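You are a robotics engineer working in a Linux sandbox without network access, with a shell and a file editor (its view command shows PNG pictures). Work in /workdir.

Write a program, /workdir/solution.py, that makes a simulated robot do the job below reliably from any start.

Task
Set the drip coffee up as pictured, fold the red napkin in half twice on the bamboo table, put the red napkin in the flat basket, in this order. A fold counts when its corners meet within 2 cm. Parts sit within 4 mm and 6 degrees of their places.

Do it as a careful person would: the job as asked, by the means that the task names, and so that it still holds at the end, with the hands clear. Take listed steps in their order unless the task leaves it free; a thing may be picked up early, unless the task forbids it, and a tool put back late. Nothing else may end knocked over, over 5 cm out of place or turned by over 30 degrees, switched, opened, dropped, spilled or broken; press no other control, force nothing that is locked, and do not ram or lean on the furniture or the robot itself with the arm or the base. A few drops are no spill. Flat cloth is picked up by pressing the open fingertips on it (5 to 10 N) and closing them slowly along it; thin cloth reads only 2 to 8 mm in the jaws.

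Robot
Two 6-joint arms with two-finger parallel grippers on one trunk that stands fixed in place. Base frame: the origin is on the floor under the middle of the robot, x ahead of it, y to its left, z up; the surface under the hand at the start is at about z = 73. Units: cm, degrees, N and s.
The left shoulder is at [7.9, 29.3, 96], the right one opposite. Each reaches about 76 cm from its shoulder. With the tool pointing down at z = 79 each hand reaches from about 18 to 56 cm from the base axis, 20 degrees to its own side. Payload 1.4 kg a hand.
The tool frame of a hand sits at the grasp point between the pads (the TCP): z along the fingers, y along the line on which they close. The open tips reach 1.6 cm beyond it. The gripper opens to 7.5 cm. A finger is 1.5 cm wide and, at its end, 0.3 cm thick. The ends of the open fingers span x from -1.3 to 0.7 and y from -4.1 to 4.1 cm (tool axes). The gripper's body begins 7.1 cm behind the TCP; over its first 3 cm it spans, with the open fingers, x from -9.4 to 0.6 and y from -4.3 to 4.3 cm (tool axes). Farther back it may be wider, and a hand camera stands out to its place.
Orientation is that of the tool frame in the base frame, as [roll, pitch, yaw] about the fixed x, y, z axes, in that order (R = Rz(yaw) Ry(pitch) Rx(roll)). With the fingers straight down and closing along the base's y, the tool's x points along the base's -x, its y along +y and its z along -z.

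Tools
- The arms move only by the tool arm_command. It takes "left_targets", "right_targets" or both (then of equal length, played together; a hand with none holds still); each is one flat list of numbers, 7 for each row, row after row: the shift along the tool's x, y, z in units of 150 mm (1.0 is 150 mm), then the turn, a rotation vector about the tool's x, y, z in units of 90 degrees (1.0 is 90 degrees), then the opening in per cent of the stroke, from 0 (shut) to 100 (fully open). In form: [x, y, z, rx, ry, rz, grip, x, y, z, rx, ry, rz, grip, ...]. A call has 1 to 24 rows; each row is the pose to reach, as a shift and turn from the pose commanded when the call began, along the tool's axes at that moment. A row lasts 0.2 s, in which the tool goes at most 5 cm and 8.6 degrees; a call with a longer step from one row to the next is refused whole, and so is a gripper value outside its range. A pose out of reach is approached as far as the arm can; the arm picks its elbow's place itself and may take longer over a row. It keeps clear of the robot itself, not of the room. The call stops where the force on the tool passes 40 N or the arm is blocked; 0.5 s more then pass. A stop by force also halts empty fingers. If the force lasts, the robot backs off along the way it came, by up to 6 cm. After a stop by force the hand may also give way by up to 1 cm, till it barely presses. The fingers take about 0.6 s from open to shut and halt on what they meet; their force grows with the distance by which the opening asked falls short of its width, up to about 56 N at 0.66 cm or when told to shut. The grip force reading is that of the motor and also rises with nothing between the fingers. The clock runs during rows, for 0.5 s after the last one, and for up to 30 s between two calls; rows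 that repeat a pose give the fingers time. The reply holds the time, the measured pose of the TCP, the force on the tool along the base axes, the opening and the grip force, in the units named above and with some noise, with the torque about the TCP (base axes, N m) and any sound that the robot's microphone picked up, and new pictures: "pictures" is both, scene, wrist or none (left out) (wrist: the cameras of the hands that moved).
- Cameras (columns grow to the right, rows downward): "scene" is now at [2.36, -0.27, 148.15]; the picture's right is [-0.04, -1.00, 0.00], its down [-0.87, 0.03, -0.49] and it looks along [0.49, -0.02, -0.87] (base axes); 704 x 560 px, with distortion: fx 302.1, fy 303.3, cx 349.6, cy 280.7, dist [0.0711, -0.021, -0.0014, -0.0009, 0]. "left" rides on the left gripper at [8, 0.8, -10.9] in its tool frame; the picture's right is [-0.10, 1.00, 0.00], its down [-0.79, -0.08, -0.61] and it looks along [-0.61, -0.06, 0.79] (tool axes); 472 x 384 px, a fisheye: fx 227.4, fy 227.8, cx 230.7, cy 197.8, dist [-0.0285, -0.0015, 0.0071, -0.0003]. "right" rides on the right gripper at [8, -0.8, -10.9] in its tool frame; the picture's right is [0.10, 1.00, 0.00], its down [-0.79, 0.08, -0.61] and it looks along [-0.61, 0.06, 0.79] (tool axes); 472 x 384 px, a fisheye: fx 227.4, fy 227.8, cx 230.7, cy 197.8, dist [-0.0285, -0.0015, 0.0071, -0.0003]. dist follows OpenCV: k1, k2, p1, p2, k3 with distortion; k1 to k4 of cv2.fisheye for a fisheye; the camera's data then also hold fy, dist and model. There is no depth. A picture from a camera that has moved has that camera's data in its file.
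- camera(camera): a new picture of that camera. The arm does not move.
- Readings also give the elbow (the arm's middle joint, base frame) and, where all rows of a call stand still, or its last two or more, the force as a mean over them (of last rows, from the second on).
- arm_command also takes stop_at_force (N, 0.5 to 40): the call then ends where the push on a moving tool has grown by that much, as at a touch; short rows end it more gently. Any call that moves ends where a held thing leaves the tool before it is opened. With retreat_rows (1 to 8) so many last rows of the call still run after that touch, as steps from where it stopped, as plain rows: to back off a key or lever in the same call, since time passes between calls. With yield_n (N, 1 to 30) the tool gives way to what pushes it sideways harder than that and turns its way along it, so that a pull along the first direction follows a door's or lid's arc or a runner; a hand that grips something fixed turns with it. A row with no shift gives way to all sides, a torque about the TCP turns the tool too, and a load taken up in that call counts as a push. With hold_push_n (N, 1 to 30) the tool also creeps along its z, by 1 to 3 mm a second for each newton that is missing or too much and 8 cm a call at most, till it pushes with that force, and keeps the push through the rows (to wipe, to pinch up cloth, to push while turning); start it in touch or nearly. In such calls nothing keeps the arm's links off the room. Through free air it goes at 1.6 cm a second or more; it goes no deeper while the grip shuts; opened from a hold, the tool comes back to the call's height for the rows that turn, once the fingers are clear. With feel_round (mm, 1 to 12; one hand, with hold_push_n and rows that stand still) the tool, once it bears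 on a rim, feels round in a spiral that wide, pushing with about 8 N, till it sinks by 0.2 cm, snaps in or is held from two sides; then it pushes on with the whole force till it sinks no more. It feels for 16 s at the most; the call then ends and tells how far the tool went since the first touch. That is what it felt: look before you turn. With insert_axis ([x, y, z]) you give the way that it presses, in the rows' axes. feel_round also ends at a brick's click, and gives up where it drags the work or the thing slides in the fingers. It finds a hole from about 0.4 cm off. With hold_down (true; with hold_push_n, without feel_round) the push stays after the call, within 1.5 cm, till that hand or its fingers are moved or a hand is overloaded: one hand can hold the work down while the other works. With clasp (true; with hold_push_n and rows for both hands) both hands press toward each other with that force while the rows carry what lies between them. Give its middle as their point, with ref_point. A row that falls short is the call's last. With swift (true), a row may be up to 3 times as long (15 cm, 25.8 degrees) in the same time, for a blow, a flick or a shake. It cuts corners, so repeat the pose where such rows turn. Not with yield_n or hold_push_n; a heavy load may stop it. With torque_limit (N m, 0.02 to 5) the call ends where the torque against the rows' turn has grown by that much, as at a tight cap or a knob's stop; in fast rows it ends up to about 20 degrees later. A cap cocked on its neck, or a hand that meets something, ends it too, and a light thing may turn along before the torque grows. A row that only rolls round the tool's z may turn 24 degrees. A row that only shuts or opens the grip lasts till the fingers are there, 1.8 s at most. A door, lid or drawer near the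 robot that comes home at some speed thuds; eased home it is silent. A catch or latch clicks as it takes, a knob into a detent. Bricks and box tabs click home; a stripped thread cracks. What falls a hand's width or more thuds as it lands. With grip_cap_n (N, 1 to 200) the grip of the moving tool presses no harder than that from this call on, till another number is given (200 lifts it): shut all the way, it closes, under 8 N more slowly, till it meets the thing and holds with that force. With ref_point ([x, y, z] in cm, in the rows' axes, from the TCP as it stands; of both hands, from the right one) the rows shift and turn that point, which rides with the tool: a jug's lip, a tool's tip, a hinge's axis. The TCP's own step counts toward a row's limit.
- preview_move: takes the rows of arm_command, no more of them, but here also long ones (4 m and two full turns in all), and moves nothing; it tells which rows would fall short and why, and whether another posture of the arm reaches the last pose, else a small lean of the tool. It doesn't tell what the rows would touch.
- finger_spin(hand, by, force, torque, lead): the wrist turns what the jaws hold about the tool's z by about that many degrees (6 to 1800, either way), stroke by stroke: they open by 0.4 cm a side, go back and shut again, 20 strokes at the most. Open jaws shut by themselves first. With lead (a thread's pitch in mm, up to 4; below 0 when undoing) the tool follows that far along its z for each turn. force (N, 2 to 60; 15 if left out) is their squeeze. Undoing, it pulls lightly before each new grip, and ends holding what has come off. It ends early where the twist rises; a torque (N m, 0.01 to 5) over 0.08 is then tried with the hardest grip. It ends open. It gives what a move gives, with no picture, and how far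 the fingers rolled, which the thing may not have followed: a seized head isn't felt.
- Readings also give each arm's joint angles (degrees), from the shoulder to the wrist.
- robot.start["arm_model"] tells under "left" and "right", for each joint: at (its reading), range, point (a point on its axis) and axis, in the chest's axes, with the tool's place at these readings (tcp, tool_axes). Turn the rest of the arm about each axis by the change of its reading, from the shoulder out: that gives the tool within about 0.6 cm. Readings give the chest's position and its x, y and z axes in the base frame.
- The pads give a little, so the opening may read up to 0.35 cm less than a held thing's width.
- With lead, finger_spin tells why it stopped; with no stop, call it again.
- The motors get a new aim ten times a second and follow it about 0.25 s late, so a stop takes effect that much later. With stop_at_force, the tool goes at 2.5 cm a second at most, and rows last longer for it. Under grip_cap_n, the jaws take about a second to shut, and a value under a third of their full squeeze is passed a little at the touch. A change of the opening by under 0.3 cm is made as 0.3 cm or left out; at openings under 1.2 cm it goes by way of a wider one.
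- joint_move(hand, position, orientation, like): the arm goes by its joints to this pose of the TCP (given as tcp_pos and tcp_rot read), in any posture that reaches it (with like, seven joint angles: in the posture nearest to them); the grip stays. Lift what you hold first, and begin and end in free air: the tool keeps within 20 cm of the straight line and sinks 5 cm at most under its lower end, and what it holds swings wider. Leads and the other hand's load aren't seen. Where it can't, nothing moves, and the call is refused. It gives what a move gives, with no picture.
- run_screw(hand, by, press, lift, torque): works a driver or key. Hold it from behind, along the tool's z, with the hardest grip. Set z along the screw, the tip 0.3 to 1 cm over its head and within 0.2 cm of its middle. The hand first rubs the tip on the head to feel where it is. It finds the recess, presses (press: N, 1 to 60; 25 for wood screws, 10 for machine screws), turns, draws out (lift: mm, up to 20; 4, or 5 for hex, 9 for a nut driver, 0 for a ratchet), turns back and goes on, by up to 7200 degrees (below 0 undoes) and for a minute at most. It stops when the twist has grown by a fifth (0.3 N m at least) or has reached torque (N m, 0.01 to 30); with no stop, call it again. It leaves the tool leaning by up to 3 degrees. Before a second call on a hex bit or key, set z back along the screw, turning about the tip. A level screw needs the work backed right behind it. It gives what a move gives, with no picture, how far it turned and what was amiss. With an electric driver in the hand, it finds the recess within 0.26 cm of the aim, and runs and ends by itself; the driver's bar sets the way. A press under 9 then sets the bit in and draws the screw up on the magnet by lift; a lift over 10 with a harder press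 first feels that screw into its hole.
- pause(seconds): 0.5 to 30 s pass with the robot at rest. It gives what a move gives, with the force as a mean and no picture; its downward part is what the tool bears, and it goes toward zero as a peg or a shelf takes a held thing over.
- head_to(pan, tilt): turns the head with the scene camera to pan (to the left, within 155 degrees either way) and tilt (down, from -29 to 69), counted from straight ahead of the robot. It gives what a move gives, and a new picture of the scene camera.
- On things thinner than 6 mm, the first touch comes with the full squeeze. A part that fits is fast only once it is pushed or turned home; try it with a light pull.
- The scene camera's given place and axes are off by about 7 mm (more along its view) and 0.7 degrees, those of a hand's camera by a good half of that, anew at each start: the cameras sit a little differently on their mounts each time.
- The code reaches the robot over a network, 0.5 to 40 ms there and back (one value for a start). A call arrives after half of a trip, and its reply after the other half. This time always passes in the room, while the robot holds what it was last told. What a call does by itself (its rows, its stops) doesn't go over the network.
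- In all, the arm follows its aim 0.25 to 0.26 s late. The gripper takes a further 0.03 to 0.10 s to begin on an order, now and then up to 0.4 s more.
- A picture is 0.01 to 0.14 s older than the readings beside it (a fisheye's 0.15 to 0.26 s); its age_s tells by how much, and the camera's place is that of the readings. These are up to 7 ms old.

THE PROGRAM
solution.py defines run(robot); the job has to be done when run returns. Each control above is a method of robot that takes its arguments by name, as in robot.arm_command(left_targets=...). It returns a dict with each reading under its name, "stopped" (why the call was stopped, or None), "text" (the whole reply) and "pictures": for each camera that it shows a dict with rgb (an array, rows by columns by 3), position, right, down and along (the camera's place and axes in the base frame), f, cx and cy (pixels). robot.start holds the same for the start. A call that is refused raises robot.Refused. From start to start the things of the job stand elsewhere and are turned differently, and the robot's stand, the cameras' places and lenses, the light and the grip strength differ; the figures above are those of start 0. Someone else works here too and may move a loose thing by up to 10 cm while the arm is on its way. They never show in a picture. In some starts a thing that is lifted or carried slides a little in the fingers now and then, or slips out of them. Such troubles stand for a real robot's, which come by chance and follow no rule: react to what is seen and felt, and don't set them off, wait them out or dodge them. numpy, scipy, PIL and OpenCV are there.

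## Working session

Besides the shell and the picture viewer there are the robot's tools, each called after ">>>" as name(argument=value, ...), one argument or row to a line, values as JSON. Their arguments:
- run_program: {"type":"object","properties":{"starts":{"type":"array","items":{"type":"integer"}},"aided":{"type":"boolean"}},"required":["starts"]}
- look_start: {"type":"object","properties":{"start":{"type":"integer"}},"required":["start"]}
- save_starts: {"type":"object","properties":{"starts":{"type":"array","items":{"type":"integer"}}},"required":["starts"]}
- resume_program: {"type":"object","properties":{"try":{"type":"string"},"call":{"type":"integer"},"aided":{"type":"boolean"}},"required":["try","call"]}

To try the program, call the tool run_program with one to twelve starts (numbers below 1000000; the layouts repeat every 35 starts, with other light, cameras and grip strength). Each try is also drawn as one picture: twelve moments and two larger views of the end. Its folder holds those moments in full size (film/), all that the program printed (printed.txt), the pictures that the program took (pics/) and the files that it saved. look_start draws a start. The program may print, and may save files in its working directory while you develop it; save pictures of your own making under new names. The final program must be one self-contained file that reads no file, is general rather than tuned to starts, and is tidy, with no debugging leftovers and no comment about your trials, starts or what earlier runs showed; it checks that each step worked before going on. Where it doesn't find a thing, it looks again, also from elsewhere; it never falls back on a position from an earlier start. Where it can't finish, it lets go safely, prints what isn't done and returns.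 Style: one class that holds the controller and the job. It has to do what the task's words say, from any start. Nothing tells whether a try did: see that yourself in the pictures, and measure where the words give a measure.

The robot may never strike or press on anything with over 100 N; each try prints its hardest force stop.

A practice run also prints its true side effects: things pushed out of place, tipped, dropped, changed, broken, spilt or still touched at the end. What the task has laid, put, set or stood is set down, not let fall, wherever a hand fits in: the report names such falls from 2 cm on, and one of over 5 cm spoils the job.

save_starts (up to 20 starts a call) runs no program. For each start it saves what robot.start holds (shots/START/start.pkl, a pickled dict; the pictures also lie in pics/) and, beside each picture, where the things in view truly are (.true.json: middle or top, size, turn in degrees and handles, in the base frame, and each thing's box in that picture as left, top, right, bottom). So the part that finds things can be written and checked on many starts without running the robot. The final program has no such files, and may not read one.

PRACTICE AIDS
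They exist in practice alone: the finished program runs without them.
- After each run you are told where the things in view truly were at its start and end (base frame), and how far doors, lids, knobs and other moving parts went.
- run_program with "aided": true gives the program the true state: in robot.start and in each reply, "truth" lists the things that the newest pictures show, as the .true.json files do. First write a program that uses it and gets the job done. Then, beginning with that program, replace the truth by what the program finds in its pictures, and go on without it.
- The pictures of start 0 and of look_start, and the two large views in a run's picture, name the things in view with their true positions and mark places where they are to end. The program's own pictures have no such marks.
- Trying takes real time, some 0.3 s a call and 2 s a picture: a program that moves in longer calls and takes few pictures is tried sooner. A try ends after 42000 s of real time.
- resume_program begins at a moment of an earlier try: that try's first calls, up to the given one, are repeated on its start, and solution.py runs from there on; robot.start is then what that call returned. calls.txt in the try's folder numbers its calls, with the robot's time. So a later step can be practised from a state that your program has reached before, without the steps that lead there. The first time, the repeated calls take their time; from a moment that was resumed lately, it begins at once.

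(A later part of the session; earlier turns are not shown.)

```bash
cd /workdir; cat src/10_geom.py src/20_shapes.py
```

```text
"""Sets up the drip coffee, folds the red napkin twice and lays it in the flat basket.

The arms' readings are off by degrees, so one Kalman filter holds the errors of the arms and the
cameras together with the poses of the things. Each picture updates it by fitting the things' edges.
Units are cm and degrees; a pose is a 4 x 4 matrix.
"""
import contextlib
import itertools

import cv2
import numpy as np
from numpy.linalg import norm
from scipy.optimize import least_squares

TABLE = 73.0
SIDE = {'left': -1, 'right': 1}
JOINT_LOW = np.array([-148, -88, 14, -88, 2, -118])
JOINT_HIGH = np.array([173, 118, 175, 88, 178, 118])
STROKE = 7.5
TIP = 1.6


# ---------------------------------------------------------------- poses and the arm's kinematics

def turn(axis, angle):
    c, s = np.cos(np.radians(angle)), np.sin(np.radians(angle))
    i, j = (axis + 1) % 3, (axis + 2) % 3
    pose = np.eye(4)
    pose[i, i], pose[i, j], pose[j, i], pose[j, j] = c, -s, s, c
    return pose


def shift(x=0.0, y=0.0, z=0.0):
    pose = np.eye(4)
    pose[:3, 3] = x, y, z
    return pose


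def invert(pose):
    back = np.eye(4)
    back[:3, :3] = pose[:3, :3].T
    back[:3, 3] = -pose[:3, 3] @ pose[:3, :3]
    return back


def carry(pose, points):
    return np.asarray(points) @ pose[:3, :3].T + pose[:3, 3]


def twist(vector):
    """The pose for a shift and a rotation vector."""
    pose = shift(*vector[:3])
    pose[:3, :3] = cv2.Rodrigues(np.radians(np.asarray(vector[3:], float)))[0]
    return pose


def untwist(pose):
    axis = np.array([pose[2, 1] - pose[1, 2], pose[0, 2] - pose[2, 0], pose[1, 0] - pose[0, 1]]) / 2
    sine = max(norm(axis), 1e-12)
    angle = np.degrees(np.arctan2(sine, (np.trace(pose) - 2) / 2))
    return np.concatenate([pose[:3, 3], axis * angle / sine])


def blend(start, end, share):
    return start @ twist(untwist(invert(start) @ end) * share)


def heading(vector):
    return np.degrees(np.arctan2(vector[1], vector[0]))


def tool_pose(point, yaw, lean=0.0):
    """Fingers down, then leaning so that they point toward the heading yaw."""
    return shift(*point) @ turn(2, yaw) @ turn(1, 180 - lean)


FLANGE_TO_TOOL = shift(16.63, 0, -4.4) @ turn(1, 90)


def links(hand, q):
    """The poses of the arm's six joints and of the tool."""
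    s = SIDE[hand]
    steps = [shift(6, -30 * s, 96) @ turn(2, s * q[0]), shift(2) @ turn(1, q[1]),
             shift(z=26.4) @ turn(1, q[2] - 90), shift(24.5, 0, 6) @ turn(1, q[3]),
             shift(7.4) @ turn(2, s * (90 - q[4])), turn(0, s * q[5]), FLANGE_TO_TOOL]
    return list(itertools.accumulate(steps, np.matmul))


def joints(hand, pose):
    """The joint angles for a tool pose; out of reach, the elbow is straight."""
    s = SIDE[hand]
    wrist = shift(-6, 30 * s, -96) @ pose @ invert(FLANGE_TO_TOOL)
    swing = heading(wrist[:2, 3])
    wrist = turn(2, -swing) @ wrist
    yaw, pitch = np.degrees(np.arcsin(np.clip(wrist[1, 0], -1, 1))), heading([wrist[0, 0], -wrist[2, 0]])
    roll = heading((turn(2, -yaw) @ turn(1, -pitch) @ wrist)[1:3, 1])
    out, _, up = wrist[:3, 3] - [2, 0, 0] - 7.4 * turn(1, pitch)[:3, 0]
    upper, fore = 26.4, np.hypot(24.5, 6)
    bend = np.arccos(np.clip((out ** 2 + up ** 2 - upper ** 2 - fore ** 2) / (2 * upper * fore), -1, 1))
    shoulder = heading([up, out]) - heading([upper + fore * np.cos(bend), fore * np.sin(bend)])
    elbow = np.degrees(bend) + heading([24.5, 6])
    return np.array([s * swing, shoulder, elbow, pitch - shoulder - elbow + 90, 90 - s * yaw, s * roll])


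# The robot keeps balls of these radii round its wrist, gripper, fingers and camera clear of itself.
GUARD = np.array([6.5, 8.5, 8.8, 7, 4.4])
# An arm's shape as balls: the link that each rides on, its place there and its radius.
ARM_BALLS = np.array([[1, 0, 0, 22, 6.5], [2, 2, 0, 5, 7.5], [2, 11, 0, 6, 5.5], [2, 19, 0, 6, 5.3],
                      [3, 1, 0, 0.5, 5.2], [4, 0, 0, 6, 4.3], [4, 0, 0, 0, 4], [6, -4.4, 0, -15, 3.8],
                      [6, -2, 0, -1.5, 2.2], *([6, x, y, -7.5, 2.8] for x in (-2, -7) for y in (-3.5, 0, 3.5)),
                      [6, 9, 0, -12.4, 2.4], [6, 4, 0, -13, 1.5]])


def room_between(poses):
    """How far the two arms keep apart."""
    on, places, radii = ARM_BALLS[:, 0].astype(int), ARM_BALLS[:, 1:4], ARM_BALLS[:, 4]
    chains = (np.array(links(hand, joints(hand, poses[hand])))[on, :3] for hand in SIDE)
    left, right = (np.einsum('nij,nj->ni', chain[..., :3], places) + chain[..., 3] for chain in chains)
    return (norm(left[:, None] - right, axis=2) - radii[:, None] - radii).min()


def body_room(hand, q):
    """How far the wrist and the hand keep from the robot's own cross beam and shoulder post."""
    chain = links(hand, q)
    points = np.vstack([chain[3][:3, 3], chain[4][:3, 3], carry(chain[6], [[-4.4, 0, -9], [-2, 0, -3], [7, 0, -11]])])
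    beam = norm(np.maximum(abs(points - [0, 0, 83.2]) - [15, 42.5, 0.45], 0), axis=1)
    post = np.hypot(norm(points[:, :2] - [6, -30 * SIDE[hand]], axis=1) - 4, np.maximum(abs(points[:, 2] - 92) - 7, 0))
    return (np.minimum(beam, post) - GUARD).min()


def leeway(hand, pose):
    """Degrees to the nearest joint limit; the last of the elbow's stretch and the robot's body count as limits."""
    q = joints(hand, pose)
    return min((q - JOINT_LOW).min(), (JOINT_HIGH - q).min(), (q[2] - 26) / 2, 2 * body_room(hand, q) - 2)


def joint_loads(hand, q):
    """The torques (N m) of the arm's own weight."""
    chain = links(hand, q)
    spots = [link[:3, 3] for link in chain]
    masses = [(1, 1.5, (spots[1] + spots[2]) / 2), (2, 1.0, (spots[2] + spots[3]) / 2),
              (3, 0.5, (spots[3] + spots[4]) / 2), (5, 0.9, carry(chain[6], [-3, 0, -9]))]
    s = SIDE[hand]
    loads = []
    for i, (axis, sign) in enumerate([(2, s), (1, 1), (1, 1), (1, 1), (2, -s), (0, s)]):
        lever = sum(kg * (middle - spots[i]) for link, kg, middle in masses if link >= i)
        loads.append(sign * chain[i][:3, axis] @ np.cross(lever, [0, 0, -0.0981]))
    return np.array(loads)


def derive(function, x, used, step=0.01):
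    """A function's value and its Jacobian, which is worked out in the used columns only."""
    value = function(x)
    slope = np.zeros((len(value), len(x)))
    for i in used:
        moved = x.copy()
        moved[i] += step
        slope[:, i] = (function(moved) - value) / step
    return value, slope


# ---------------------------------------------------------------- what the things look like

# How an edge shows: its kind, the weights of brightness, blueness and redness, and its half width.
STEP, RIDGE, CONTRAST, LEANING = range(4)
DARK = (STEP, 1.0, 0, 0, 0.06)
STEEL = (LEANING, 0.5, -1.6, 0.6, 0.08)
GLASS = (STEP, 0, -2.5, 2.5, 0.1)
GLASS_RIM = (RIDGE, 0.3, 1.5, -1.5, 0.25)
GREEN = (LEANING, 0.5, -0.5, 3.0, 0.14)
GREEN_RIM = (RIDGE, 0.3, 0, -2.5, 0.28)
WHITE_RIM = (RIDGE, 0.8, 0.4, 0, 0.25)
SKYLINE = (CONTRAST, 0.8, 0.5, 0.5, 0.08)
GROOVE = (RIDGE, -2.5, 0, 0, 0.3)
WICKER = (STEP, 1.3, 0, 0, 0.15)
ANY = (CONTRAST, 0.8, 1.0, 1.0, 0.08)
PINK = (STEP, 0, -1.5, -1.05, 0.15)
# The slopes of the line of sight between which an edge shows, where they aren't the usual ones.
SLOPES = {GREEN_RIM: (0.2, 1), SKYLINE: (-0.05, 0.2)}

# The rings on the server, as x, y and inner radius in its own frame.
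SEATS = {'tumbler': (-3.69, 0.0, 2.55), 'pot': (4.81, 3.6, 2.0), 'tea': (4.81, -3.6, 1.63)}
BOARD, RING_TOP, RING_WALL = 1.2, 1.9, 0.44

# Level edges: look, the half that shows (1 near, -1 far, 0 both), radius, height, and, where they
# aren't zero, the middle and half the straight lengths. Each thing's origin is under its middle.
RINGS = {
    'server': [(DARK, 1, 2.03, 0.0, 0, 0, 6.43, 4.69), (DARK, -1, 2.05, 1.03, 0, 0, 6.4, 4.73)]
    + [(GROOVE, 1, r + RING_WALL, 1.44, x, y) for x, y, r in SEATS.values()]
    + [(GROOVE, -1, r, 1.54, x, y) for x, y, r in SEATS.values()],
    'basket': [(WICKER, 1, 1.7, 0.16, 0, 0, 8.23, 8.23), (WICKER, -1, 1.45, 2.15, 0, 0, 8.3, 8.3)],
    'phin': [(DARK, 0, 2.44, 6.05), (STEEL, 0, 3.68, 0.81)],
    'tea': [(WHITE_RIM, 0, 2.24, 4.13), (ANY, 1, 1.64, 0.05)],
    'pot': [(GREEN_RIM, 0, 1.94, 4.48), (SKYLINE, -1, 2.0, 4.6), (GREEN, 1, 1.8, -0.05)],
    'lid': [(STEEL, 0, 2.9, 0.73), (DARK, -1, 0.74, 2.91), (DARK, 1, 0.74, 1.65)],
    'press': [(STEEL, 0, 2.29, 0.27)],
    'tumbler': [(GLASS_RIM, 0, 2.64, 7.7), (GLASS, 0, 2.17, 0.73), (GLASS, 1, 2.46, 0.07)],
}
# Side walls: look, then radius and height at the bottom and at the top.
WALLS = {
    'phin': [(ANY, 2.72, 1.4, 2.72, 5.2)],
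    'tea': [(ANY, 2.08, 2.2, 2.32, 3.7)],
    'pot': [(GREEN, 1.89, 0.5, 2.02, 4.0)],
    'lid': [(DARK, 0.74, 1.7, 0.74, 2.9)],
    'press': [(ANY, 0.61, 2.8, 0.61, 3.9)],
    'tumbler': [(GLASS, 2.52, 1.0, 2.78, 7.3)],
}
# The open napkin's corners, counter-clockwise from the near left, and how far the hem after each bows out.
CORNERS = np.array([[-15.44, 15.12, 0.15], [-14.91, -15.12, 0.15], [15.45, -15.12, 0.15], [14.9, 15.12, 0.15]])
BOWS = [[-0.39, -0.83, -1.17, -1.25, -1.12, -1.0, -0.96, -1.0, -0.94, -0.69, -0.31],
        [-0.11, -0.21, -0.12, 0.11, 0.39, 0.61, 0.63, 0.46, 0.2, 0.1, 0.02],
        [-0.03, -0.07, -0.04, 0.2, 0.57, 0.75, 0.7, 0.42, 0.15, 0.06, 0.06],
        [-0.36, -0.68, -0.84, -0.82, -0.64, -0.54, -0.47, -0.5, -0.55, -0.44, -0.24]]
# Rings of known colour: radius, height, brightness, and blueness and redness beyond the table's.
COLOURS = {
    'server': [(2.0, 1.0, 0.4, -0.05, 0.15), (5.5, 1.0, 0.4, -0.03, 0.13)],
    'basket': [(3.0, 0.4, 0.72, -0.05, 0.02), (6.0, 0.4, 0.72, -0.05, 0.02)],
    'phin': [(0.7, 6.0, 0.19, 0.29, -0.06), (1.6, 6.0, 0.19, 0.29, -0.06)],
    'tea': [(0.9, 3.3, 0.73, -0.3, -0.03), (1.4, 3.3, 0.73, -0.22, -0.03)],
    'pot': [(0.8, 3.8, 1.13, 0.23, -0.12), (1.94, 4.4, 0.92, 0.19, -0.14)],
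    'lid': [(0.1, 2.5, 0.25, 0.34, -0.13), (2.1, 0.9, 0.7, 0.32, -0.12)],
    'press': [(0.1, 2.0, 0.68, 0.3, -0.11), (1.5, 0.3, 0.7, 0.33, -0.13)],
    'tumbler': [(1.2, 0.8, 0.87, 0.11, -0.07), (1.5, 3.5, 0.9, 0.11, -0.08)],
}
# The room that each part takes, as cylinders: radius, bottom and top.
BODIES = {
    'tumbler': [(2.8, 0, 7.8)],
    'phin': [(2.7, 0, 6.1), (3.7, 0.5, 0.8)],
    'press': [(2.25, 0, 0.2), (0.25, 0, 2.7), (0.6, 2.7, 4.0)],
    'lid': [(2.9, 0, 0.7), (1.8, 0, 1.2), (0.7, 0, 3.1)],
    'pot': [(2.08, 0, 4.6)],
    'tea': [(1.55, 0, 1.5), (2.05, 1.5, 3.0), (2.33, 3.0, 4.2)],
}
HEIGHTS = {name: max(top for _, _, top in body) for name, body in BODIES.items()}
# The parts that may fall over: the tilt at which each lies, and radii and heights that span its outline.
FALLEN = {'tumbler': (87.5, [(2.46, 0), (2.8, 7.8)]), 'phin': (99, [(2.6, 0), (3.68, 0.7), (2.75, 6.1)]),
          'pot': (88, [(1.82, 0), (2.05, 4.6)]), 'tea': (80, [(1.6, 0), (2.1, 2.2), (2.33, 4.2)])}
HULLS = {name: np.array([[r * np.cos(a), r * np.sin(a), z] for r, z in rings for a in np.arange(24) * np.pi / 12])
         for name, (_, rings) in FALLEN.items()}
# A finger's outer edge on the camera's side and its inner edge on the far side, from the pad outward.
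FINGER_BACK = np.array([[0.49, 0.33, 1.27], [0.5, 0.5, 0.37], [0.51, 0.64, -0.63], [0.52, 0.91, -1.63],
                        [0.54, 1.34, -2.63], [0.55, 1.74, -3.63], [0.56, 2.15, -4.63]])
FINGER_FACE = np.array([[-0.46, -0.02, 1.37], [-1.59, 0.02, 0.47], [-2.68, 0.08, -0.73], [-3.66, 0.14, -1.93],
                        [-4.7, 0.2, -3.13]])
```

```bash
cd /workdir; cat src/30_vision.py
```

```text
# ---------------------------------------------------------------- finding edges in a picture

def project(picture, points):
    """The pixels of points given in the camera's frame."""
    x, y, z = np.moveaxis(points, -1, 0)
    k = picture['dist']
    if picture['model'] == 'fisheye':
        r = np.hypot(x, y) + 1e-9
        angle = np.arctan2(r, z)
        a = np.minimum(angle, 1.3) ** 2
        scale = angle * (1 + a * (k[0] + a * (k[1] + a * (k[2] + a * k[3])))) / r
        u, v = x * scale, y * scale
    else:
        x, y = x / np.maximum(z, 1), y / np.maximum(z, 1)
        a = np.minimum(x * x + y * y, 3)
        scale = 1 + a * (k[0] + a * (k[1] + a * k[4]))
        u = x * scale + 2 * k[2] * x * y + k[3] * (a + 2 * x * x)
        v = y * scale + 2 * k[3] * x * y + k[2] * (a + 2 * y * y)
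    return np.stack([u * picture['f'] + picture['cx'], v * picture['fy'] + picture['cy']], -1)


def camera_pose(picture):
    u, _, vt = np.linalg.svd(np.array([picture['right'], picture['down'], picture['along']], float).T)
    pose = shift(*picture['position'])
    pose[:3, :3] = u @ vt
    return pose


def colour_planes(rgb):
    """Brightness, blueness and redness, all free of the exposure. Overexposed wood is restored from its blue."""
    smooth = cv2.GaussianBlur(np.asarray(rgb, np.float32), (0, 0), 0.8)
    burnt = np.clip((smooth[..., :2] - 240) / 10, 0, 1) * np.clip((232 - smooth[..., 2:]) / 12, 0, 1)
    smooth[..., :2] += burnt * np.maximum(smooth[..., 2:] * [1.47, 1.34] - smooth[..., :2], 0)
    grey = smooth.mean(2)
    red, green, blue = np.moveaxis(np.log(smooth + 12), 2, 0)
    light = max(float(np.percentile(grey, 85)), 60.0)
    return np.dstack([grey / light, blue - (red + green) / 2, red - green])


def sample(image, pixels):
    pixels = np.asarray(pixels, np.float32)
    rows = pixels.reshape(-1, pixels.shape[-2], 2)
    parts = [cv2.remap(image, rows[i:i + 30000], None, cv2.INTER_LINEAR) for i in range(0, len(rows), 30000)]
    return np.concatenate(parts).reshape(pixels.shape[:-1] + image.shape[2:])


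def edge_rows(points, along, outward, look):
    """Edge points, one a row: place, tangent, outward direction and look."""
    parts = [np.broadcast_to(part, (len(points), np.shape(part)[-1])) for part in (points, along, outward, look)]
    return np.hstack(parts)


def ring_edges(eye, look, half, radius, height, x=0, y=0, long=0, wide=0):
    count = int(np.clip(14 * radius, 10, 36)) // 4 * 4 if long == 0 else 12
    angles = (np.arange(count) + 0.5) * 2 * np.pi / count
    outward = np.column_stack([np.cos(angles), np.sin(angles), np.zeros(count)])
    points = radius * outward + np.sign(outward) * [long, wide, 0]
    if long:
        run = np.linspace(-1, 1, 13)
        for side in np.array([[1, 0, 0], [0, 1, 0], [-1, 0, 0], [0, -1, 0]]):
            straight = (side + np.outer(run, side[[1, 0, 2]])) * [long, wide, 0] + radius * side
            points, outward = np.vstack([points, straight]), np.vstack([outward, np.tile(side, (len(run), 1))])
    points = points + [x, y, height]
    sight = (eye - points) / norm(eye - points, axis=1)[:, None]
    facing = (sight * outward).sum(1)
    lowest, highest = SLOPES.get(look, (0.12, 1))
    shows = (facing * half >= 0.25 * (look in (GROOVE, SKYLINE))) & (sight[:, 2] > lowest) & (sight[:, 2] <= highest)
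    return edge_rows(points, np.cross([0, 0, 1], outward), outward, look)[shows]


def wall_edges(eye, look, r0, z0, r1, z1):
    slope = (r1 - r0) / (z1 - z0)
    cosine = (r0 + slope * (eye[2] - z0)) / max(norm(eye[:2]), 1e-6)
    if cosine > 0.6:
        return np.zeros((0, 14))
    share = np.linspace(0, 1, int(2 * (z1 - z0)) + 1)[:, None]
    rows = []
    for side in (1, -1):
        outward = turn(2, heading(eye) + side * np.degrees(np.arccos(max(cosine, -1))))[:3, 0]
        bottom, top = r0 * outward + [0, 0, z0], r1 * outward + [0, 0, z1]
        rows.append(edge_rows(bottom + share * (top - bottom), (top - bottom) / (z1 - z0), outward, look))
    return np.vstack(rows)


def hem_edges():
    rows = []
    for start, end, bows in zip(CORNERS, np.roll(CORNERS, -1, 0), BOWS):
        outward = np.cross(end - start, [0, 0, 1]) / norm(end - start)
        line = np.linspace(start, end, len(bows) + 2) + np.outer([0, *bows, 0], outward)
        rows.append(edge_rows((line[:-1] + line[1:]) / 2, np.diff(line, axis=0), outward, PINK))
    return np.vstack(rows)


def outline_edges(points, eye):
    """The outline of a fallen part, which is bluer than the wood round it."""
    rays = (points - eye) / norm(points - eye, axis=1)[:, None]
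    flat = rays @ np.linalg.svd(rays - rays.mean(0))[2][:2].T
    hull = cv2.convexHull(flat.astype(np.float32), returnPoints=False)[:, 0]
    loop = points[np.append(hull, hull[0])]
    run = np.append(0, np.cumsum(norm(np.diff(loop, axis=0), axis=1)))
    line = np.column_stack([np.interp(np.linspace(0, run[-1], 41), run, column) for column in loop.T])
    return edge_rows((line[:-1] + line[1:]) / 2, np.diff(line, axis=0), line[1:] - points.mean(0), GLASS)


def has_fallen(name, pose):
    return name in FALLEN and pose[2, 2] < 0.7


def thing_edges(name, pose, eye):
    """The edges of a thing that face an eye, in the thing's frame."""
    eye = carry(invert(pose), eye)
    if name == 'napkin':
        return hem_edges()
    if has_fallen(name, pose):
        return outline_edges(HULLS[name], eye)
    return np.vstack([ring_edges(eye, *ring) for ring in RINGS[name]]
                     + [wall_edges(eye, *wall) for wall in WALLS.get(name, [])])


def finger_edges(gap):
    rows = []
    for side, (line, outward) in itertools.product((1, -1), ((FINGER_BACK, 1), (FINGER_FACE, -1))):
        line = (line + [0, gap / 2, 0]) * [1, side, 1]
        steps = np.diff(line, axis=0)
        for share in (0.25, 0.75):
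            rows.append(edge_rows(line[:-1] + share * steps, steps, [0, side * outward, 0], DARK))
    return np.vstack(rows)


def behind(points, eye, radius, bottom, top):
    """Whether an upright cylinder at the origin hides the points from the eye."""
    ray = eye - points
    rise = np.where(abs(ray[:, 2]) < 1e-6, 1e-6, ray[:, 2])
    first, last = np.sort([(bottom - points[:, 2]) / rise, (top - points[:, 2]) / rise], axis=0)
    first, last = np.maximum(first, 0), np.minimum(last, 1)
    nearest = np.clip(-(points[:, :2] * ray[:, :2]).sum(1) / ((ray[:, :2] ** 2).sum(1) + 1e-9), first, last)
    return (last > first) & (norm(points[:, :2] + nearest[:, None] * ray[:, :2], axis=1) < radius)


def unhidden_edges(name, poses, eye):
    """The edges of a thing that no part hides from the eye. Glass and outlines hide nothing of themselves."""
    edges = thing_edges(name, poses[name], eye)
    if name in SEATS and 'server' in poses:
        points = carry(invert(poses['server']) @ poses[name], edges[:, :3])
        edges = edges[(points[:, 2] > RING_TOP + 0.1) | (norm(points[:, :2] - SEATS[name][:2], axis=1) > 3.2)]
    for other in BODIES.keys() & poses.keys() - ({name} if name == 'tumbler' or has_fallen(name, poses[name]) else set()):
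        there = invert(poses[other])
        points, grow = carry(there @ poses[name], edges[:, :3]), (-0.2 if other == name else 0.25)
        hidden = [behind(points, carry(there, eye), r + grow, z0 - grow, z1 + grow) for r, z0, z1 in BODIES[other]
                  if z1 - z0 + 2 * grow > 0]
        edges = edges[~np.any(hidden + [np.zeros(len(edges), bool)], axis=0)]
    return edges


def hand_mask(picture, tool, gap):
    """Ones where a hand camera sees past its own hand; tool is the hand's pose in the camera's frame."""
    mask = np.zeros(picture['planes'].shape[:2], np.uint8)
    cv2.circle(mask, (round(picture['cx']), round(picture['cy'])), 228, 1, -1)
    finger = np.vstack([[[0.5, 0, TIP], [0.5, 0.3, TIP]], FINGER_BACK, [[0.6, 2.6, -5.7], [-8, 0.3, -6]],
                        FINGER_FACE[::-1]]) + [0, gap / 2, 0]
    palm = [[0.6, y, -5.3] for y in range(-6, 7)] + [[4, 7, -9], [6, 3, -11], [6, -3, -11], [4, -7, -9]]
    for outline in (finger, finger * [1, -1, 1], palm):
        cv2.fillPoly(mask, [np.round(project(picture, carry(tool, outline))).astype(np.int32)], 0)
    mask[round(picture['cy']) + 75:] = 0
    return cv2.erode(mask, np.ones((7, 7), np.uint8)).astype(np.float32)


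def in_picture(picture, pose, edges):
    """The edges' pixels, their outward normals in the picture and their half widths in pixels."""
    points = carry(pose, edges[:, :3])
    pixels = project(picture, points)
    along, outward = (project(picture, points + 0.02 * edges[:, i:i + 3] @ pose[:3, :3].T) - pixels for i in (3, 6))
    normals = along[:, ::-1] * [1, -1] / (norm(along, axis=1)[:, None] + 1e-12)
    normals *= np.where((normals * outward).sum(1) < 0, -1, 1)[:, None]
    least = np.where(edges[:, 9] == RIDGE, 1.8, 1.1)
    return pixels, normals, np.maximum(edges[:, 13] * picture['f'] / norm(points, axis=1), least)


def strength(picture, edges, pixels, reach):
    """How much the picture looks like the edges at these pixels, when read at reach to both sides."""
    kind, weights = edges[:, 9], edges[:, 10:13].astype(np.float32)
    inner, middle, outer = (sample(picture['planes'], pixels + k * reach) * weights for k in (-1, 0, 1))
    step, ridge = (outer - inner).sum(-1), (2 * middle - inner - outer).sum(-1)
    contrast = norm(outer - inner, axis=-1) - 0.04
    return np.choose(kind.astype(int), [step, ridge, contrast, np.maximum(step, 0.6 * contrast)])


def match(picture, pose, edges, offsets, blur=1.0):
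    """How well the edges match, from 0 to 1, for each of many offsets in the camera's frame."""
    _, normals, widths = in_picture(picture, pose, edges)
    pixels = project(picture, (carry(pose, edges[:, :3]) + offsets[:, None]).astype(np.float32))
    value = strength(picture, edges, pixels, normals * np.maximum(widths, blur)[:, None])
    return (np.clip(value / 0.3, -0.5, 1) * sample(picture['clear'], pixels)).mean(1)


def best_offset(picture, pose, edges, spread):
    """The offset of the best match among those that the pose's covariance allows."""
    middle = carry(pose, edges[:, :3].mean(0))
    lever = np.hstack([pose[:3, :3], pose[:3, :3] @ np.cross(edges[:, :3].mean(0), np.eye(3)) * np.pi / 180])
    spread = lever @ spread @ lever.T + 0.05 ** 2 * np.eye(3)
    optics = derive(lambda point: project(picture, point), middle, range(3))[1]
    flat = optics @ spread @ optics.T
    variances, axes = np.linalg.eigh(flat)
    limits = np.minimum(3.5 * np.sqrt(variances) + 1, 70)
    grid = np.array(list(itertools.product(*(np.arange(-(k // 1.3), k // 1.3 + 1) * 1.3 for k in limits))))
    offsets = grid @ (spread @ optics.T @ np.linalg.solve(flat, axes)).T
    score = match(picture, pose, edges, offsets, 1.5) - 0.008 * (grid ** 2 / (variances + 1)).sum(1)
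    return offsets[np.argmax(score)]


def nearest_edges(picture, pose, edges, span):
    """For each edge point: where the picture shows it, its normal and whether it was found."""
    pixels, normals, widths = in_picture(picture, pose, edges)
    steps = np.arange(-span, span + 0.01, 0.5)
    value = strength(picture, edges, pixels + steps[:, None, None] * normals, normals * widths[:, None])
    best = np.clip(np.argmax(value * np.exp(-0.5 * (steps[:, None] / span) ** 2), 0), 1, len(steps) - 2)
    before, peak, after = (value[best + k, np.arange(len(edges))] for k in (-1, 0, 1))
    offset = 0.5 * (before - after) / np.minimum(before - 2 * peak + after, -1e-6)
    found = (peak > 0.07) & (abs(offset) < 1.5) & (sample(picture['clear'], pixels) > 0.9)
    return pixels + (steps[best] + 0.5 * np.clip(offset, -1.5, 1.5))[:, None] * normals, normals, found


def fit_edges(picture, pose, spread, edges_at):
    """Fits a thing's pose in the camera's frame, from a guess with covariance spread.

    Returns the pose, the share of its edges that were found, and the picture's evidence as a
    matrix and a vector whose difference for a twist of that pose is a standard normal error.
    """
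    guess = pose
    pose = shift(*best_offset(picture, pose, edges_at(pose), spread)) @ pose
    for span in (5, 4, 3, 2, 2):
        edges = edges_at(pose)
        if len(edges) < 6:
            return pose, 0.0, None
        pixels, normals, found = nearest_edges(picture, pose, edges, span)
        zoom = picture['f'] / norm(carry(pose, edges[:, :3]), axis=1)
        noise = np.hypot(0.25, np.clip(0.3 * edges[:, 13], 0.025, 0.04) * zoom)
        for _ in range(2):
            miss, slope = derive(
                lambda v: ((project(picture, carry(pose @ twist(v), edges[:, :3])) - pixels) * normals).sum(1),
                np.zeros(6), range(6))
            weight = found / (1 + (miss / (noise * span * 0.6)) ** 2) / noise / np.sqrt(max(found.sum() / 14, 1))
            matrix, vector = slope * weight[:, None], -miss * weight
            back = untwist(invert(pose) @ guess)
            gain = np.linalg.solve(np.eye(6) + spread @ matrix.T @ matrix, spread @ matrix.T)
            step = back + gain @ (vector - matrix @ back)
            pose, vector, miss = pose @ twist(step), vector - matrix @ step, miss + slope @ step
    basis, matrix = np.linalg.qr(matrix)
    return pose, np.mean(found & (abs(miss) < 2.5 * noise)), (matrix, basis.T @ vector)
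```

```bash
cd /workdir; cat src/35_search.py src/40_plan.py
```

```text
def table_tint(picture):
    planes = picture['planes'][picture['clear'] > 0]
    wood = planes[(planes[:, 0] > 0.8) & (planes[:, 1] < -0.15) & (planes[:, 1] > -0.5)]
    return np.median(wood, axis=0) * [0, 1, 1] if len(wood) > 500 else np.array([0, -0.33, 0.12])


def likeness(picture, pose, name, offsets):
    """How well a thing's colours match, from 0 to 1, for each of many offsets in the camera's frame."""
    angles = np.arange(6) * np.pi / 3
    spots = np.array([[r * np.cos(a), r * np.sin(a), *rest] for r, *rest in COLOURS[name] for a in angles])
    seen = sample(picture['planes'], project(picture, carry(pose, spots[:, :3]) + offsets[:, None]))
    miss = (seen - picture['tint'] - spots[:, 3:]) / [0.17, 0.13 if name == 'tea' else 0.06, 0.04]
    return np.exp(-(miss ** 2).sum(-1) / 4).mean(1)


def search_table(picture, camera, name):
    """Likely poses of a thing that stands anywhere on the table, the best match first."""
    step = 0.4 if name in BODIES else 0.8
    yaws = {'server': range(0, 180, 9), 'basket': range(0, 90, 9)}.get(name, [0])
    tile = np.array(list(itertools.product(np.arange(-6, 6, step), np.arange(-6, 6, step), [0])))
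    seen, finds = invert(camera), []
    for x, y in itertools.product(range(24, 80, 12), range(-60, 42, 12)):
        colour = likeness(picture, seen @ shift(x, y, TABLE), name, tile @ seen[:3, :3].T)
        grid, colour = tile[colour > 0.2], colour[colour > 0.2]
        for yaw in yaws if len(grid) else []:
            pose = shift(x, y, TABLE) @ turn(2, yaw)
            edges = unhidden_edges(name, {name: pose}, camera[:3, 3])
            edges = edges if name in BODIES else edges[edges[:, 9] == STEP]
            score = colour * match(picture, seen @ pose, edges, grid @ seen[:3, :3].T, 3.5 * step)
            for _ in range(2):
                best = np.argmax(score)
                finds.append((score[best], shift(*grid[best]) @ pose))
                score[norm(grid - grid[best], axis=1) < 3] = -1
    poses = []
    for score, pose in sorted(finds, key=lambda find: -find[0])[:200]:
        if score > 0.05 and all(norm(pose[:3, 3] - other[:3, 3]) > 2.5 for other in poses):
            poses.append(pose)
    return poses[:4] + [pose @ turn(2, 180) for pose in poses[:4] if name == 'server']


def find_on_table(picture, camera, name):
    """The search's poses, fitted and scored, the best first."""
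    def edges_at(pose):
        return unhidden_edges(name, {name: camera @ pose}, camera[:3, 3])

    finds, none = [], np.zeros((1, 3))
    for pose in search_table(picture, camera, name):
        pose = fit_edges(picture, invert(camera) @ pose, np.diag([0.4, 0.4, 0.05, 0.3, 0.3, 4]) ** 2, edges_at)[0]
        score = match(picture, pose, edges_at(pose), none) * likeness(picture, pose, name, none)
        finds.append((score[0], camera @ pose))
    return sorted(finds, key=lambda find: -find[0])


# The spots of the table at which pictures are read for cloth and for the table's edge.
PITCH = 0.2
GRID = np.dstack(np.meshgrid(np.arange(12, 85, PITCH), np.arange(-68, 58, PITCH), TABLE + 0.2, indexing='ij'))


def from_above(picture, camera):
    """The picture's planes at the grid's spots, with colours beyond the table's, and where they can be seen."""
    pixels = project(picture, carry(invert(camera), GRID))
    return sample(picture['planes'], pixels) - picture['tint'], sample(picture['clear'], pixels) > 0.9


def cloth_spots(picture, camera):
    """The spots that the largest patch of red and white check covers."""
    planes, clear = from_above(picture, camera)
    light, blue, red = np.moveaxis(planes, 2, 0)
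    pink = (blue + 0.7 * red > 0.135) & (light + 1.5 * red > 0.35) & clear
    check = cv2.blur((pink & (red > 0.08)).astype(np.float32), (11, 11)) > 0.2
    mask = pink & (cv2.dilate(check.astype(np.uint8), np.ones((13, 13), np.uint8)) > 0)
    count, labels = cv2.connectedComponents(mask.astype(np.uint8))
    return GRID[labels == 1 + np.argmax(np.bincount(labels[mask] - 1, minlength=1))] if count > 1 else GRID[:0, 0]


def cloth_corners(spots, yaw):
    """The corners of a patch, counter-clockwise from the near left as seen along yaw, and its frame."""
    (x, y), _, angle = cv2.minAreaRect(spots[:, :2].astype(np.float32))
    frame = shift(x, y, TABLE) @ turn(2, yaw + (angle - yaw + 45) % 90 - 45)
    return spots[np.argmax(carry(invert(frame), spots)[:, :2] @ np.sign(CORNERS[:, :2]).T, axis=0)], frame


def check_steps(picture, camera, frame):
    """The two steps by which the check repeats round a frame, in its axes; None where the pattern isn't clear."""
    xs, ys = np.arange(-2.5, 2.51, 0.15), np.arange(-3.5, 3.51, 0.15)
    pixels = project(picture, carry(invert(camera) @ frame, np.dstack(np.meshgrid(xs, ys, 0, indexing='ij'))))
    window = np.outer(np.hanning(len(xs)), np.hanning(len(ys))) ** 0.7
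    weights = window * (sample(picture['clear'], pixels) > 0.9)
    if weights.sum() < 0.9 * window.sum():
        return None
    red = sample(picture['planes'], pixels)[..., 2]
    red -= np.average(red, weights=weights)
    along, across, waves = np.arange(0.38, 0.66, 0.002), np.arange(-0.2, 0.2, 0.004), []
    for in_x, in_y in ((along, across), (across, along)):
        wave_x, wave_y = np.exp(2j * np.pi * np.outer(in_x, xs)), np.exp(2j * np.pi * np.outer(ys, in_y))
        power = abs(wave_x @ (red * weights) @ wave_y) ** 2
        if 2 * power.max() < 0.33 * weights.sum() * (weights * red ** 2).sum():
            return None
        i, j = np.unravel_index(power.argmax(), power.shape)
        waves.append([in_x[i], in_y[j]])
    return np.linalg.inv(waves).T


def table_edge(picture, camera, y):
    """How far ahead the table begins near y."""
    light = np.median(from_above(picture, camera)[0][:, abs(GRID[0, :, 1] - y) < 22, 0], axis=1)[:150]
    return GRID[3 + np.argmax((light[6:] - light[:-6]) * light[6:] ** 2), 0, 0]


# ---------------------------------------------------------------- room to move

# The coffee in the card's order: each part's support, its height on it, and how deep it dips in.
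STACKING = {'tumbler': ('server', BOARD, 0.7), 'phin': ('tumbler', 7.25, 0.55), 'press': ('phin', 1.95, 4.15),
            'lid': ('phin', 5.4, 0.7), 'pot': ('server', BOARD, 0.7), 'tea': ('server', BOARD, 0.7)}
# How each part is held: its width in the jaws and the height of the fingertips on it.
GRIPS = {'tumbler': (5.5, 5.2), 'phin': (5.4, 3.5), 'press': (1.2, 2.7), 'lid': (1.45, 1.8),
         'pot': (4.1, 2.3), 'tea': (4.6, 2.3)}
PAD = np.array([-0.35, 0, 0.9])
TIPS = np.array([0.2, 0, TIP])
GRIP_FORCE = 35
LEANS = range(10, 57, 4)
# Flat things as rounded boxes: corner radius, bottom, top and half the straight lengths.
SLABS = {'server': [(2.07, 0, RING_TOP, 6.4, 4.7)], 'basket': [(1.5, 0, 2.4, 8.5, 8.5)],
         'napkin': [(0.1, 0, 0.1, 15, 15)], 'card': [(0.1, 0, 31, 5, 28)], 'table': [(0.1, -30, 0, 200, 200)]}
CARD = shift(8.3) @ turn(1, 28) @ shift(5)  # it leans back, close behind the server
HAND_BALLS = np.array([[x, y, -8.2, r] for x, r in ((-0.6, 1.3), (-4.4, 1.3), (-6.4, 1.5), (-8.4, 2.0))
                       for y in (-3.9, -2, 0, 2, 3.9)] + [[-4.4, 0, z, 3.3] for z in (-12, -17, -22)]
                      + [[8.7, 0.8, -12.2, 2.3], [8.7, -0.8, -12.2, 2.3], [5, 0, -13, 1.3], [2, 0, -13, 1.3]])
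FINGER_BALLS = np.array([[0.7 - r - share * (2 - 2 * r + 0.86 * (TIP - z)), r, z, r] for share in (0, 0.5, 1)
                         for z, r in ((1.4, 0.2), (0, 0.3), (-1.5, 0.45), (-3, 0.75), (-4.5, 1.1), (-6, 1.3))])


def opening(width):
    return min(width + 2.2, STROKE)


def seat(name, poses):
    support, height, _ = STACKING[name]
    return poses[support] @ shift(*SEATS.get(name, (0, 0))[:2], height)


def supports(name):
    return {STACKING[name][0]} | supports(STACKING[name][0]) if name in STACKING else set()


def grip_pose(name, foot, yaw, lean):
    """The tool's pose for holding a part that stands upright at foot."""
    pose = tool_pose([0, 0, 0], yaw, lean)
    axis, lowest = carry(pose, PAD), carry(pose, [0.5, 0, TIP])
    return shift(*(foot - [axis[0], axis[1], lowest[2] - GRIPS[name][1]])) @ pose


def tips_pose(spot, yaw, lean, roll=0.0):
    """The tool's pose with its fingertips at a spot; a roll tilts it sideways."""
    return shift(*spot) @ turn(2, yaw) @ turn(0, roll) @ turn(1, 180 - lean) @ shift(*-TIPS)


def distance(balls, name, pose):
    """The least distance of balls (x, y, z, radius in the last axis) from a thing."""
    points = carry(invert(pose), balls[..., :3])
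    least = np.inf
    for radius, bottom, top, *straight in BODIES.get(name) or SLABS[name]:
        out = norm(np.maximum(abs(points[..., :2]) - (straight or 0), 0), axis=-1) - radius
        up = np.maximum(points[..., 2] - top, bottom - points[..., 2])
        gap = np.hypot(np.maximum(out, 0), np.maximum(up, 0)) + np.minimum(np.maximum(out, up), 0)
        least = min(least, (gap - balls[..., 3]).min())
    return least


def clearance(tools, gap, poses, spared=(), load=None):
    """The least distance of the hand from the things, over the given tool poses.

    load is a held part's name and pose in the tool. It and the fingers' ends may touch the spared things.
    """
    fingers = np.vstack([(FINGER_BALLS + [0, gap / 2, 0, 0]) * [1, side, 1, 1] for side in (1, -1)])
    ends, body = fingers[fingers[:, 2] > -2], np.vstack([fingers[fingers[:, 2] <= -2], HAND_BALLS])
    if load:
        rim = [[r * np.cos(a), r * np.sin(a), z] for r, bottom, top in BODIES[load[0]] for z in (bottom, top)
               for a in np.arange(10) * np.pi / 5]
        ends = np.vstack([ends, np.column_stack([carry(load[1], rim), np.zeros(len(rim))])])
    balls = np.vstack([body, ends])
    balls = np.array([np.column_stack([carry(tool, balls[:, :3]), balls[:, 3]]) for tool in tools])
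    return min(distance(balls[:, :len(body)] if name in spared else balls, name, pose)
               for name, pose in poses.items() if not (load and name == load[0]))


def outward(hand, point):
    """The level direction from a shoulder to a point."""
    way = np.array([point[0] - 6, point[1] + 30 * SIDE[hand], 0])
    return way / norm(way)


def best_yaw(hand, name, foot, lean, poses, spared, rise):
    """The merit and the yaw of the best way to come down on a part's place by rise."""
    options = [(-np.inf, 0.0)]
    for swing in range(-90, 91, 10):
        yaw = heading(outward(hand, foot)) + swing
        tools = [shift(z=z) @ grip_pose(name, foot, yaw, lean) for z in (0, rise / 2, rise)]
        slack = min(leeway(hand, tools[0]), leeway(hand, tools[2]))
        if slack > 2:
            room = clearance(tools, opening(GRIPS[name][0]), poses, spared)
            merit = min(room, 1.2) * 2 + min(room, 3) * 0.3 + min(slack, 10) / 8 - abs(swing) / 150
            options.append((merit - 10 * (room < 0.4), yaw))
    return max(options)


def plan_part(name, poses, foot, leans=LEANS):
    """The best merit (over 0 if it can be done), hand, lean and yaws for taking a part and setting it at foot."""
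    others = {other: pose for other, pose in poses.items() if other != name}
    plans = []
    for hand, lean in itertools.product(SIDE, leans):
        down, yaw_down = best_yaw(hand, name, foot, lean, others, supports(name), STACKING[name][2] + 1)
        if down > -5:
            up, yaw_up = best_yaw(hand, name, poses[name][:3, 3], lean, others, supports(name), 4)
            plans.append((min(up, down) + 0.2 * max(up, down) - abs(lean) / 50, hand, lean, yaw_up, yaw_down))
    return max(plans, default=(-np.inf, None, 0, 0, 0))


def seating_merit(poses):
    """The merit of the hardest place to come down on, when the parts are set up in their order."""
    poses, merits = dict(poses), []
    for name in STACKING:
        del poses[name]
        merits.append(max(best_yaw(hand, name, seat(name, poses)[:3, 3], lean, poses, supports(name), 2)[0]
                          for hand, lean in itertools.product(SIDE, LEANS)))
        poses[name] = seat(name, poses)
    return min(merits)


def free_spots(poses, cloth, edge):
    """Spots on the table within easy reach that keep off the things and the cloth, the roomiest first."""
    spots = np.array(list(itertools.product(np.arange(max(edge + 5, 30), 53, 2), range(-40, 10, 2), [TABLE])))
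    rooms = [min(norm(cloth - spot, axis=1).min(), distance(np.append(spot, 5), 'server', poses['server']),
                 *(distance(np.append(spot, 0), name, pose) for name, pose in poses.items() if name in RINGS))
             for spot in spots]
    return [spots[i] for i in np.argsort(rooms)[::-1] if rooms[i] > 4.5]


def plan_aside(name, poses, cloth, edge):
    """A free spot for a part, and the hand, lean and yaws for bringing it there."""
    others = {other: pose for other, pose in poses.items() if other != name}
    for foot in free_spots(others, cloth, edge)[:5]:
        merit, *plan = plan_part(name, poses, foot, range(-22, 57, 8))
        if merit > 0:
            return foot, *plan
    raise RuntimeError(f'there is no room to handle the {name}')


def ring_grip(way, poses):
    """The merit, hand, width and pose in the server's frame of the best grip round a ring for sliding it along way."""
    grips, leans, swings = [(-np.inf,)], range(16, 53, 6), range(-80, 81, 10)
    for (x, y, radius), hand, lean, swing in itertools.product(SEATS.values(), SIDE, leans, swings):
        foot, width = carry(way[0], [x, y, BOARD + 0.1]), 2 * (radius + RING_WALL)
        grip = invert(way[0]) @ tips_pose(foot, heading(outward(hand, foot)) + swing, lean)
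        slack = min(leeway(hand, pose @ grip) for pose in way[::2])
        if slack > 3:
            room = clearance([pose @ grip for pose in way], opening(width), poses, ['server'])
            merit = min(room, 1.2) - 0.7 - 10 * (room < 0.7) + min(slack, 10) / 20 - lean / 200
            grips.append((merit, hand, width, grip))
    return max(grips, key=lambda grip: grip[0])


def plan_slide(poses, cloth, wanted):
    """A short way for the empty server to where its seating merit is over wanted, and a grip for it; or None."""
    outline = np.array([[x, y, 1] for x in np.linspace(-6.4, 6.4, 7) for y in np.linspace(-4.7, 4.7, 4)])
    others, ways = {name: pose for name, pose in poses.items() if name not in ('server', 'table')}, []
    for x, y, angle in itertools.product(range(-8, 1), range(-6, 7, 3), range(-78, 79, 13)):
        way = [shift(x * share, y * share) @ poses['server'] @ turn(2, angle * share) for share in np.linspace(0, 1, 5)]
        balls = np.array([np.column_stack([carry(pose, outline), np.full(len(outline), 2.07)]) for pose in way])
        free = all(distance(balls[1:], *other) > min(1.0, distance(balls[0], *other)) for other in others.items())
        if free and distance(np.column_stack([cloth, np.ones(len(cloth))]), 'server', way[-1]) > 0:
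            big, pot, tea = (norm(carry(way[-1], [*ring[:2], 0])[:2] - [6, -30]) for ring in SEATS.values())
            effort = 0.4 * np.hypot(x, y) + abs(angle) / 15 + 3 * (np.hypot(x, y) > 4.5 or abs(angle) > 30)
            ways.append((max(2 * max(pot + 1, tea - 1) - big, 64) + effort, len(ways), way))
    for _, _, way in sorted(ways)[:6]:
        if seating_merit({**poses, 'server': way[-1]}) > wanted:
            merit, *grip = ring_grip(way, poses)
            if merit > 0:
                return way, *grip
    return None


def steps_between(start, end, stride, angle):
    change = untwist(invert(start) @ end)
    return int(np.ceil(max(norm(change[:3]) / stride, norm(change[3:]) / angle, 1e-6)))


def plan_route(hand, hands, goal, gap, poses, spared=(), load=None):
    """Waypoints that rise, cross and come down, as low as the things allow; and their clearance."""
    def raised(pose, height, back):
        low, out = pose[2, 3], outward(hand, pose[:3, 3])
        pose = shift(*-back * out) @ shift(z=max(height - low, 0)) @ pose
        for _ in range(20):
            q = joints(hand, pose)
            step = (float(body_room(hand, q) < 2.5) - (q[2] < 30)) * out - [0, 0, q[3] > 85 and pose[2, 3] > low + 1]
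            if not step.any():
                break
            pose = shift(*step) @ pose
        return pose

    def apart(tools):
        return min(room_between({**hands, hand: tool}) for tool in tools)

    start = hands[hand]
    wanted = min(2.5, clearance([start, goal], gap, poses, spared, load) - 0.1)
    lowest, detours, routes = max(start[2, 3], goal[2, 3]), ((0, 0), (5, 0), (10, 0), (0, 10)), []
    for height, (back, aside) in itertools.product(np.arange(lowest, max(lowest + 5, 103), 2), detours):
        way = [start, raised(start, height, 0), raised(shift(y=-aside * SIDE[hand]) @ goal, height, back), goal]
        if back or aside:
            way.insert(3, raised(goal, min(height, goal[2, 3] + 4), 0))
        tools = [blend(a, b, share) for a, b in zip(way, way[1:])
                 for share in np.linspace(0, 1, steps_between(a, b, 1.5, 6) + 1)[1:]]
        over = [tool for tool in tools if min(norm((tool - end)[:2, 3]) for end in (start, goal)) > 1.5]
        room = min(clearance(tools, gap, poses, spared, load) - wanted,
                   clearance(over, gap, poses, (), load) - min(wanted, 1.5) if over else 0)
        room += min(0, min(leeway(hand, tool) for tool in tools) - 0.5)
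        room += min(0, apart(tools[::2]) - min(2.5, apart([start, goal]) - 0.2))
        routes.append((room, way[1:]))
        if room >= 0:
            break
    room, way = max(routes, key=lambda route: route[0])
    return way, room + wanted
```

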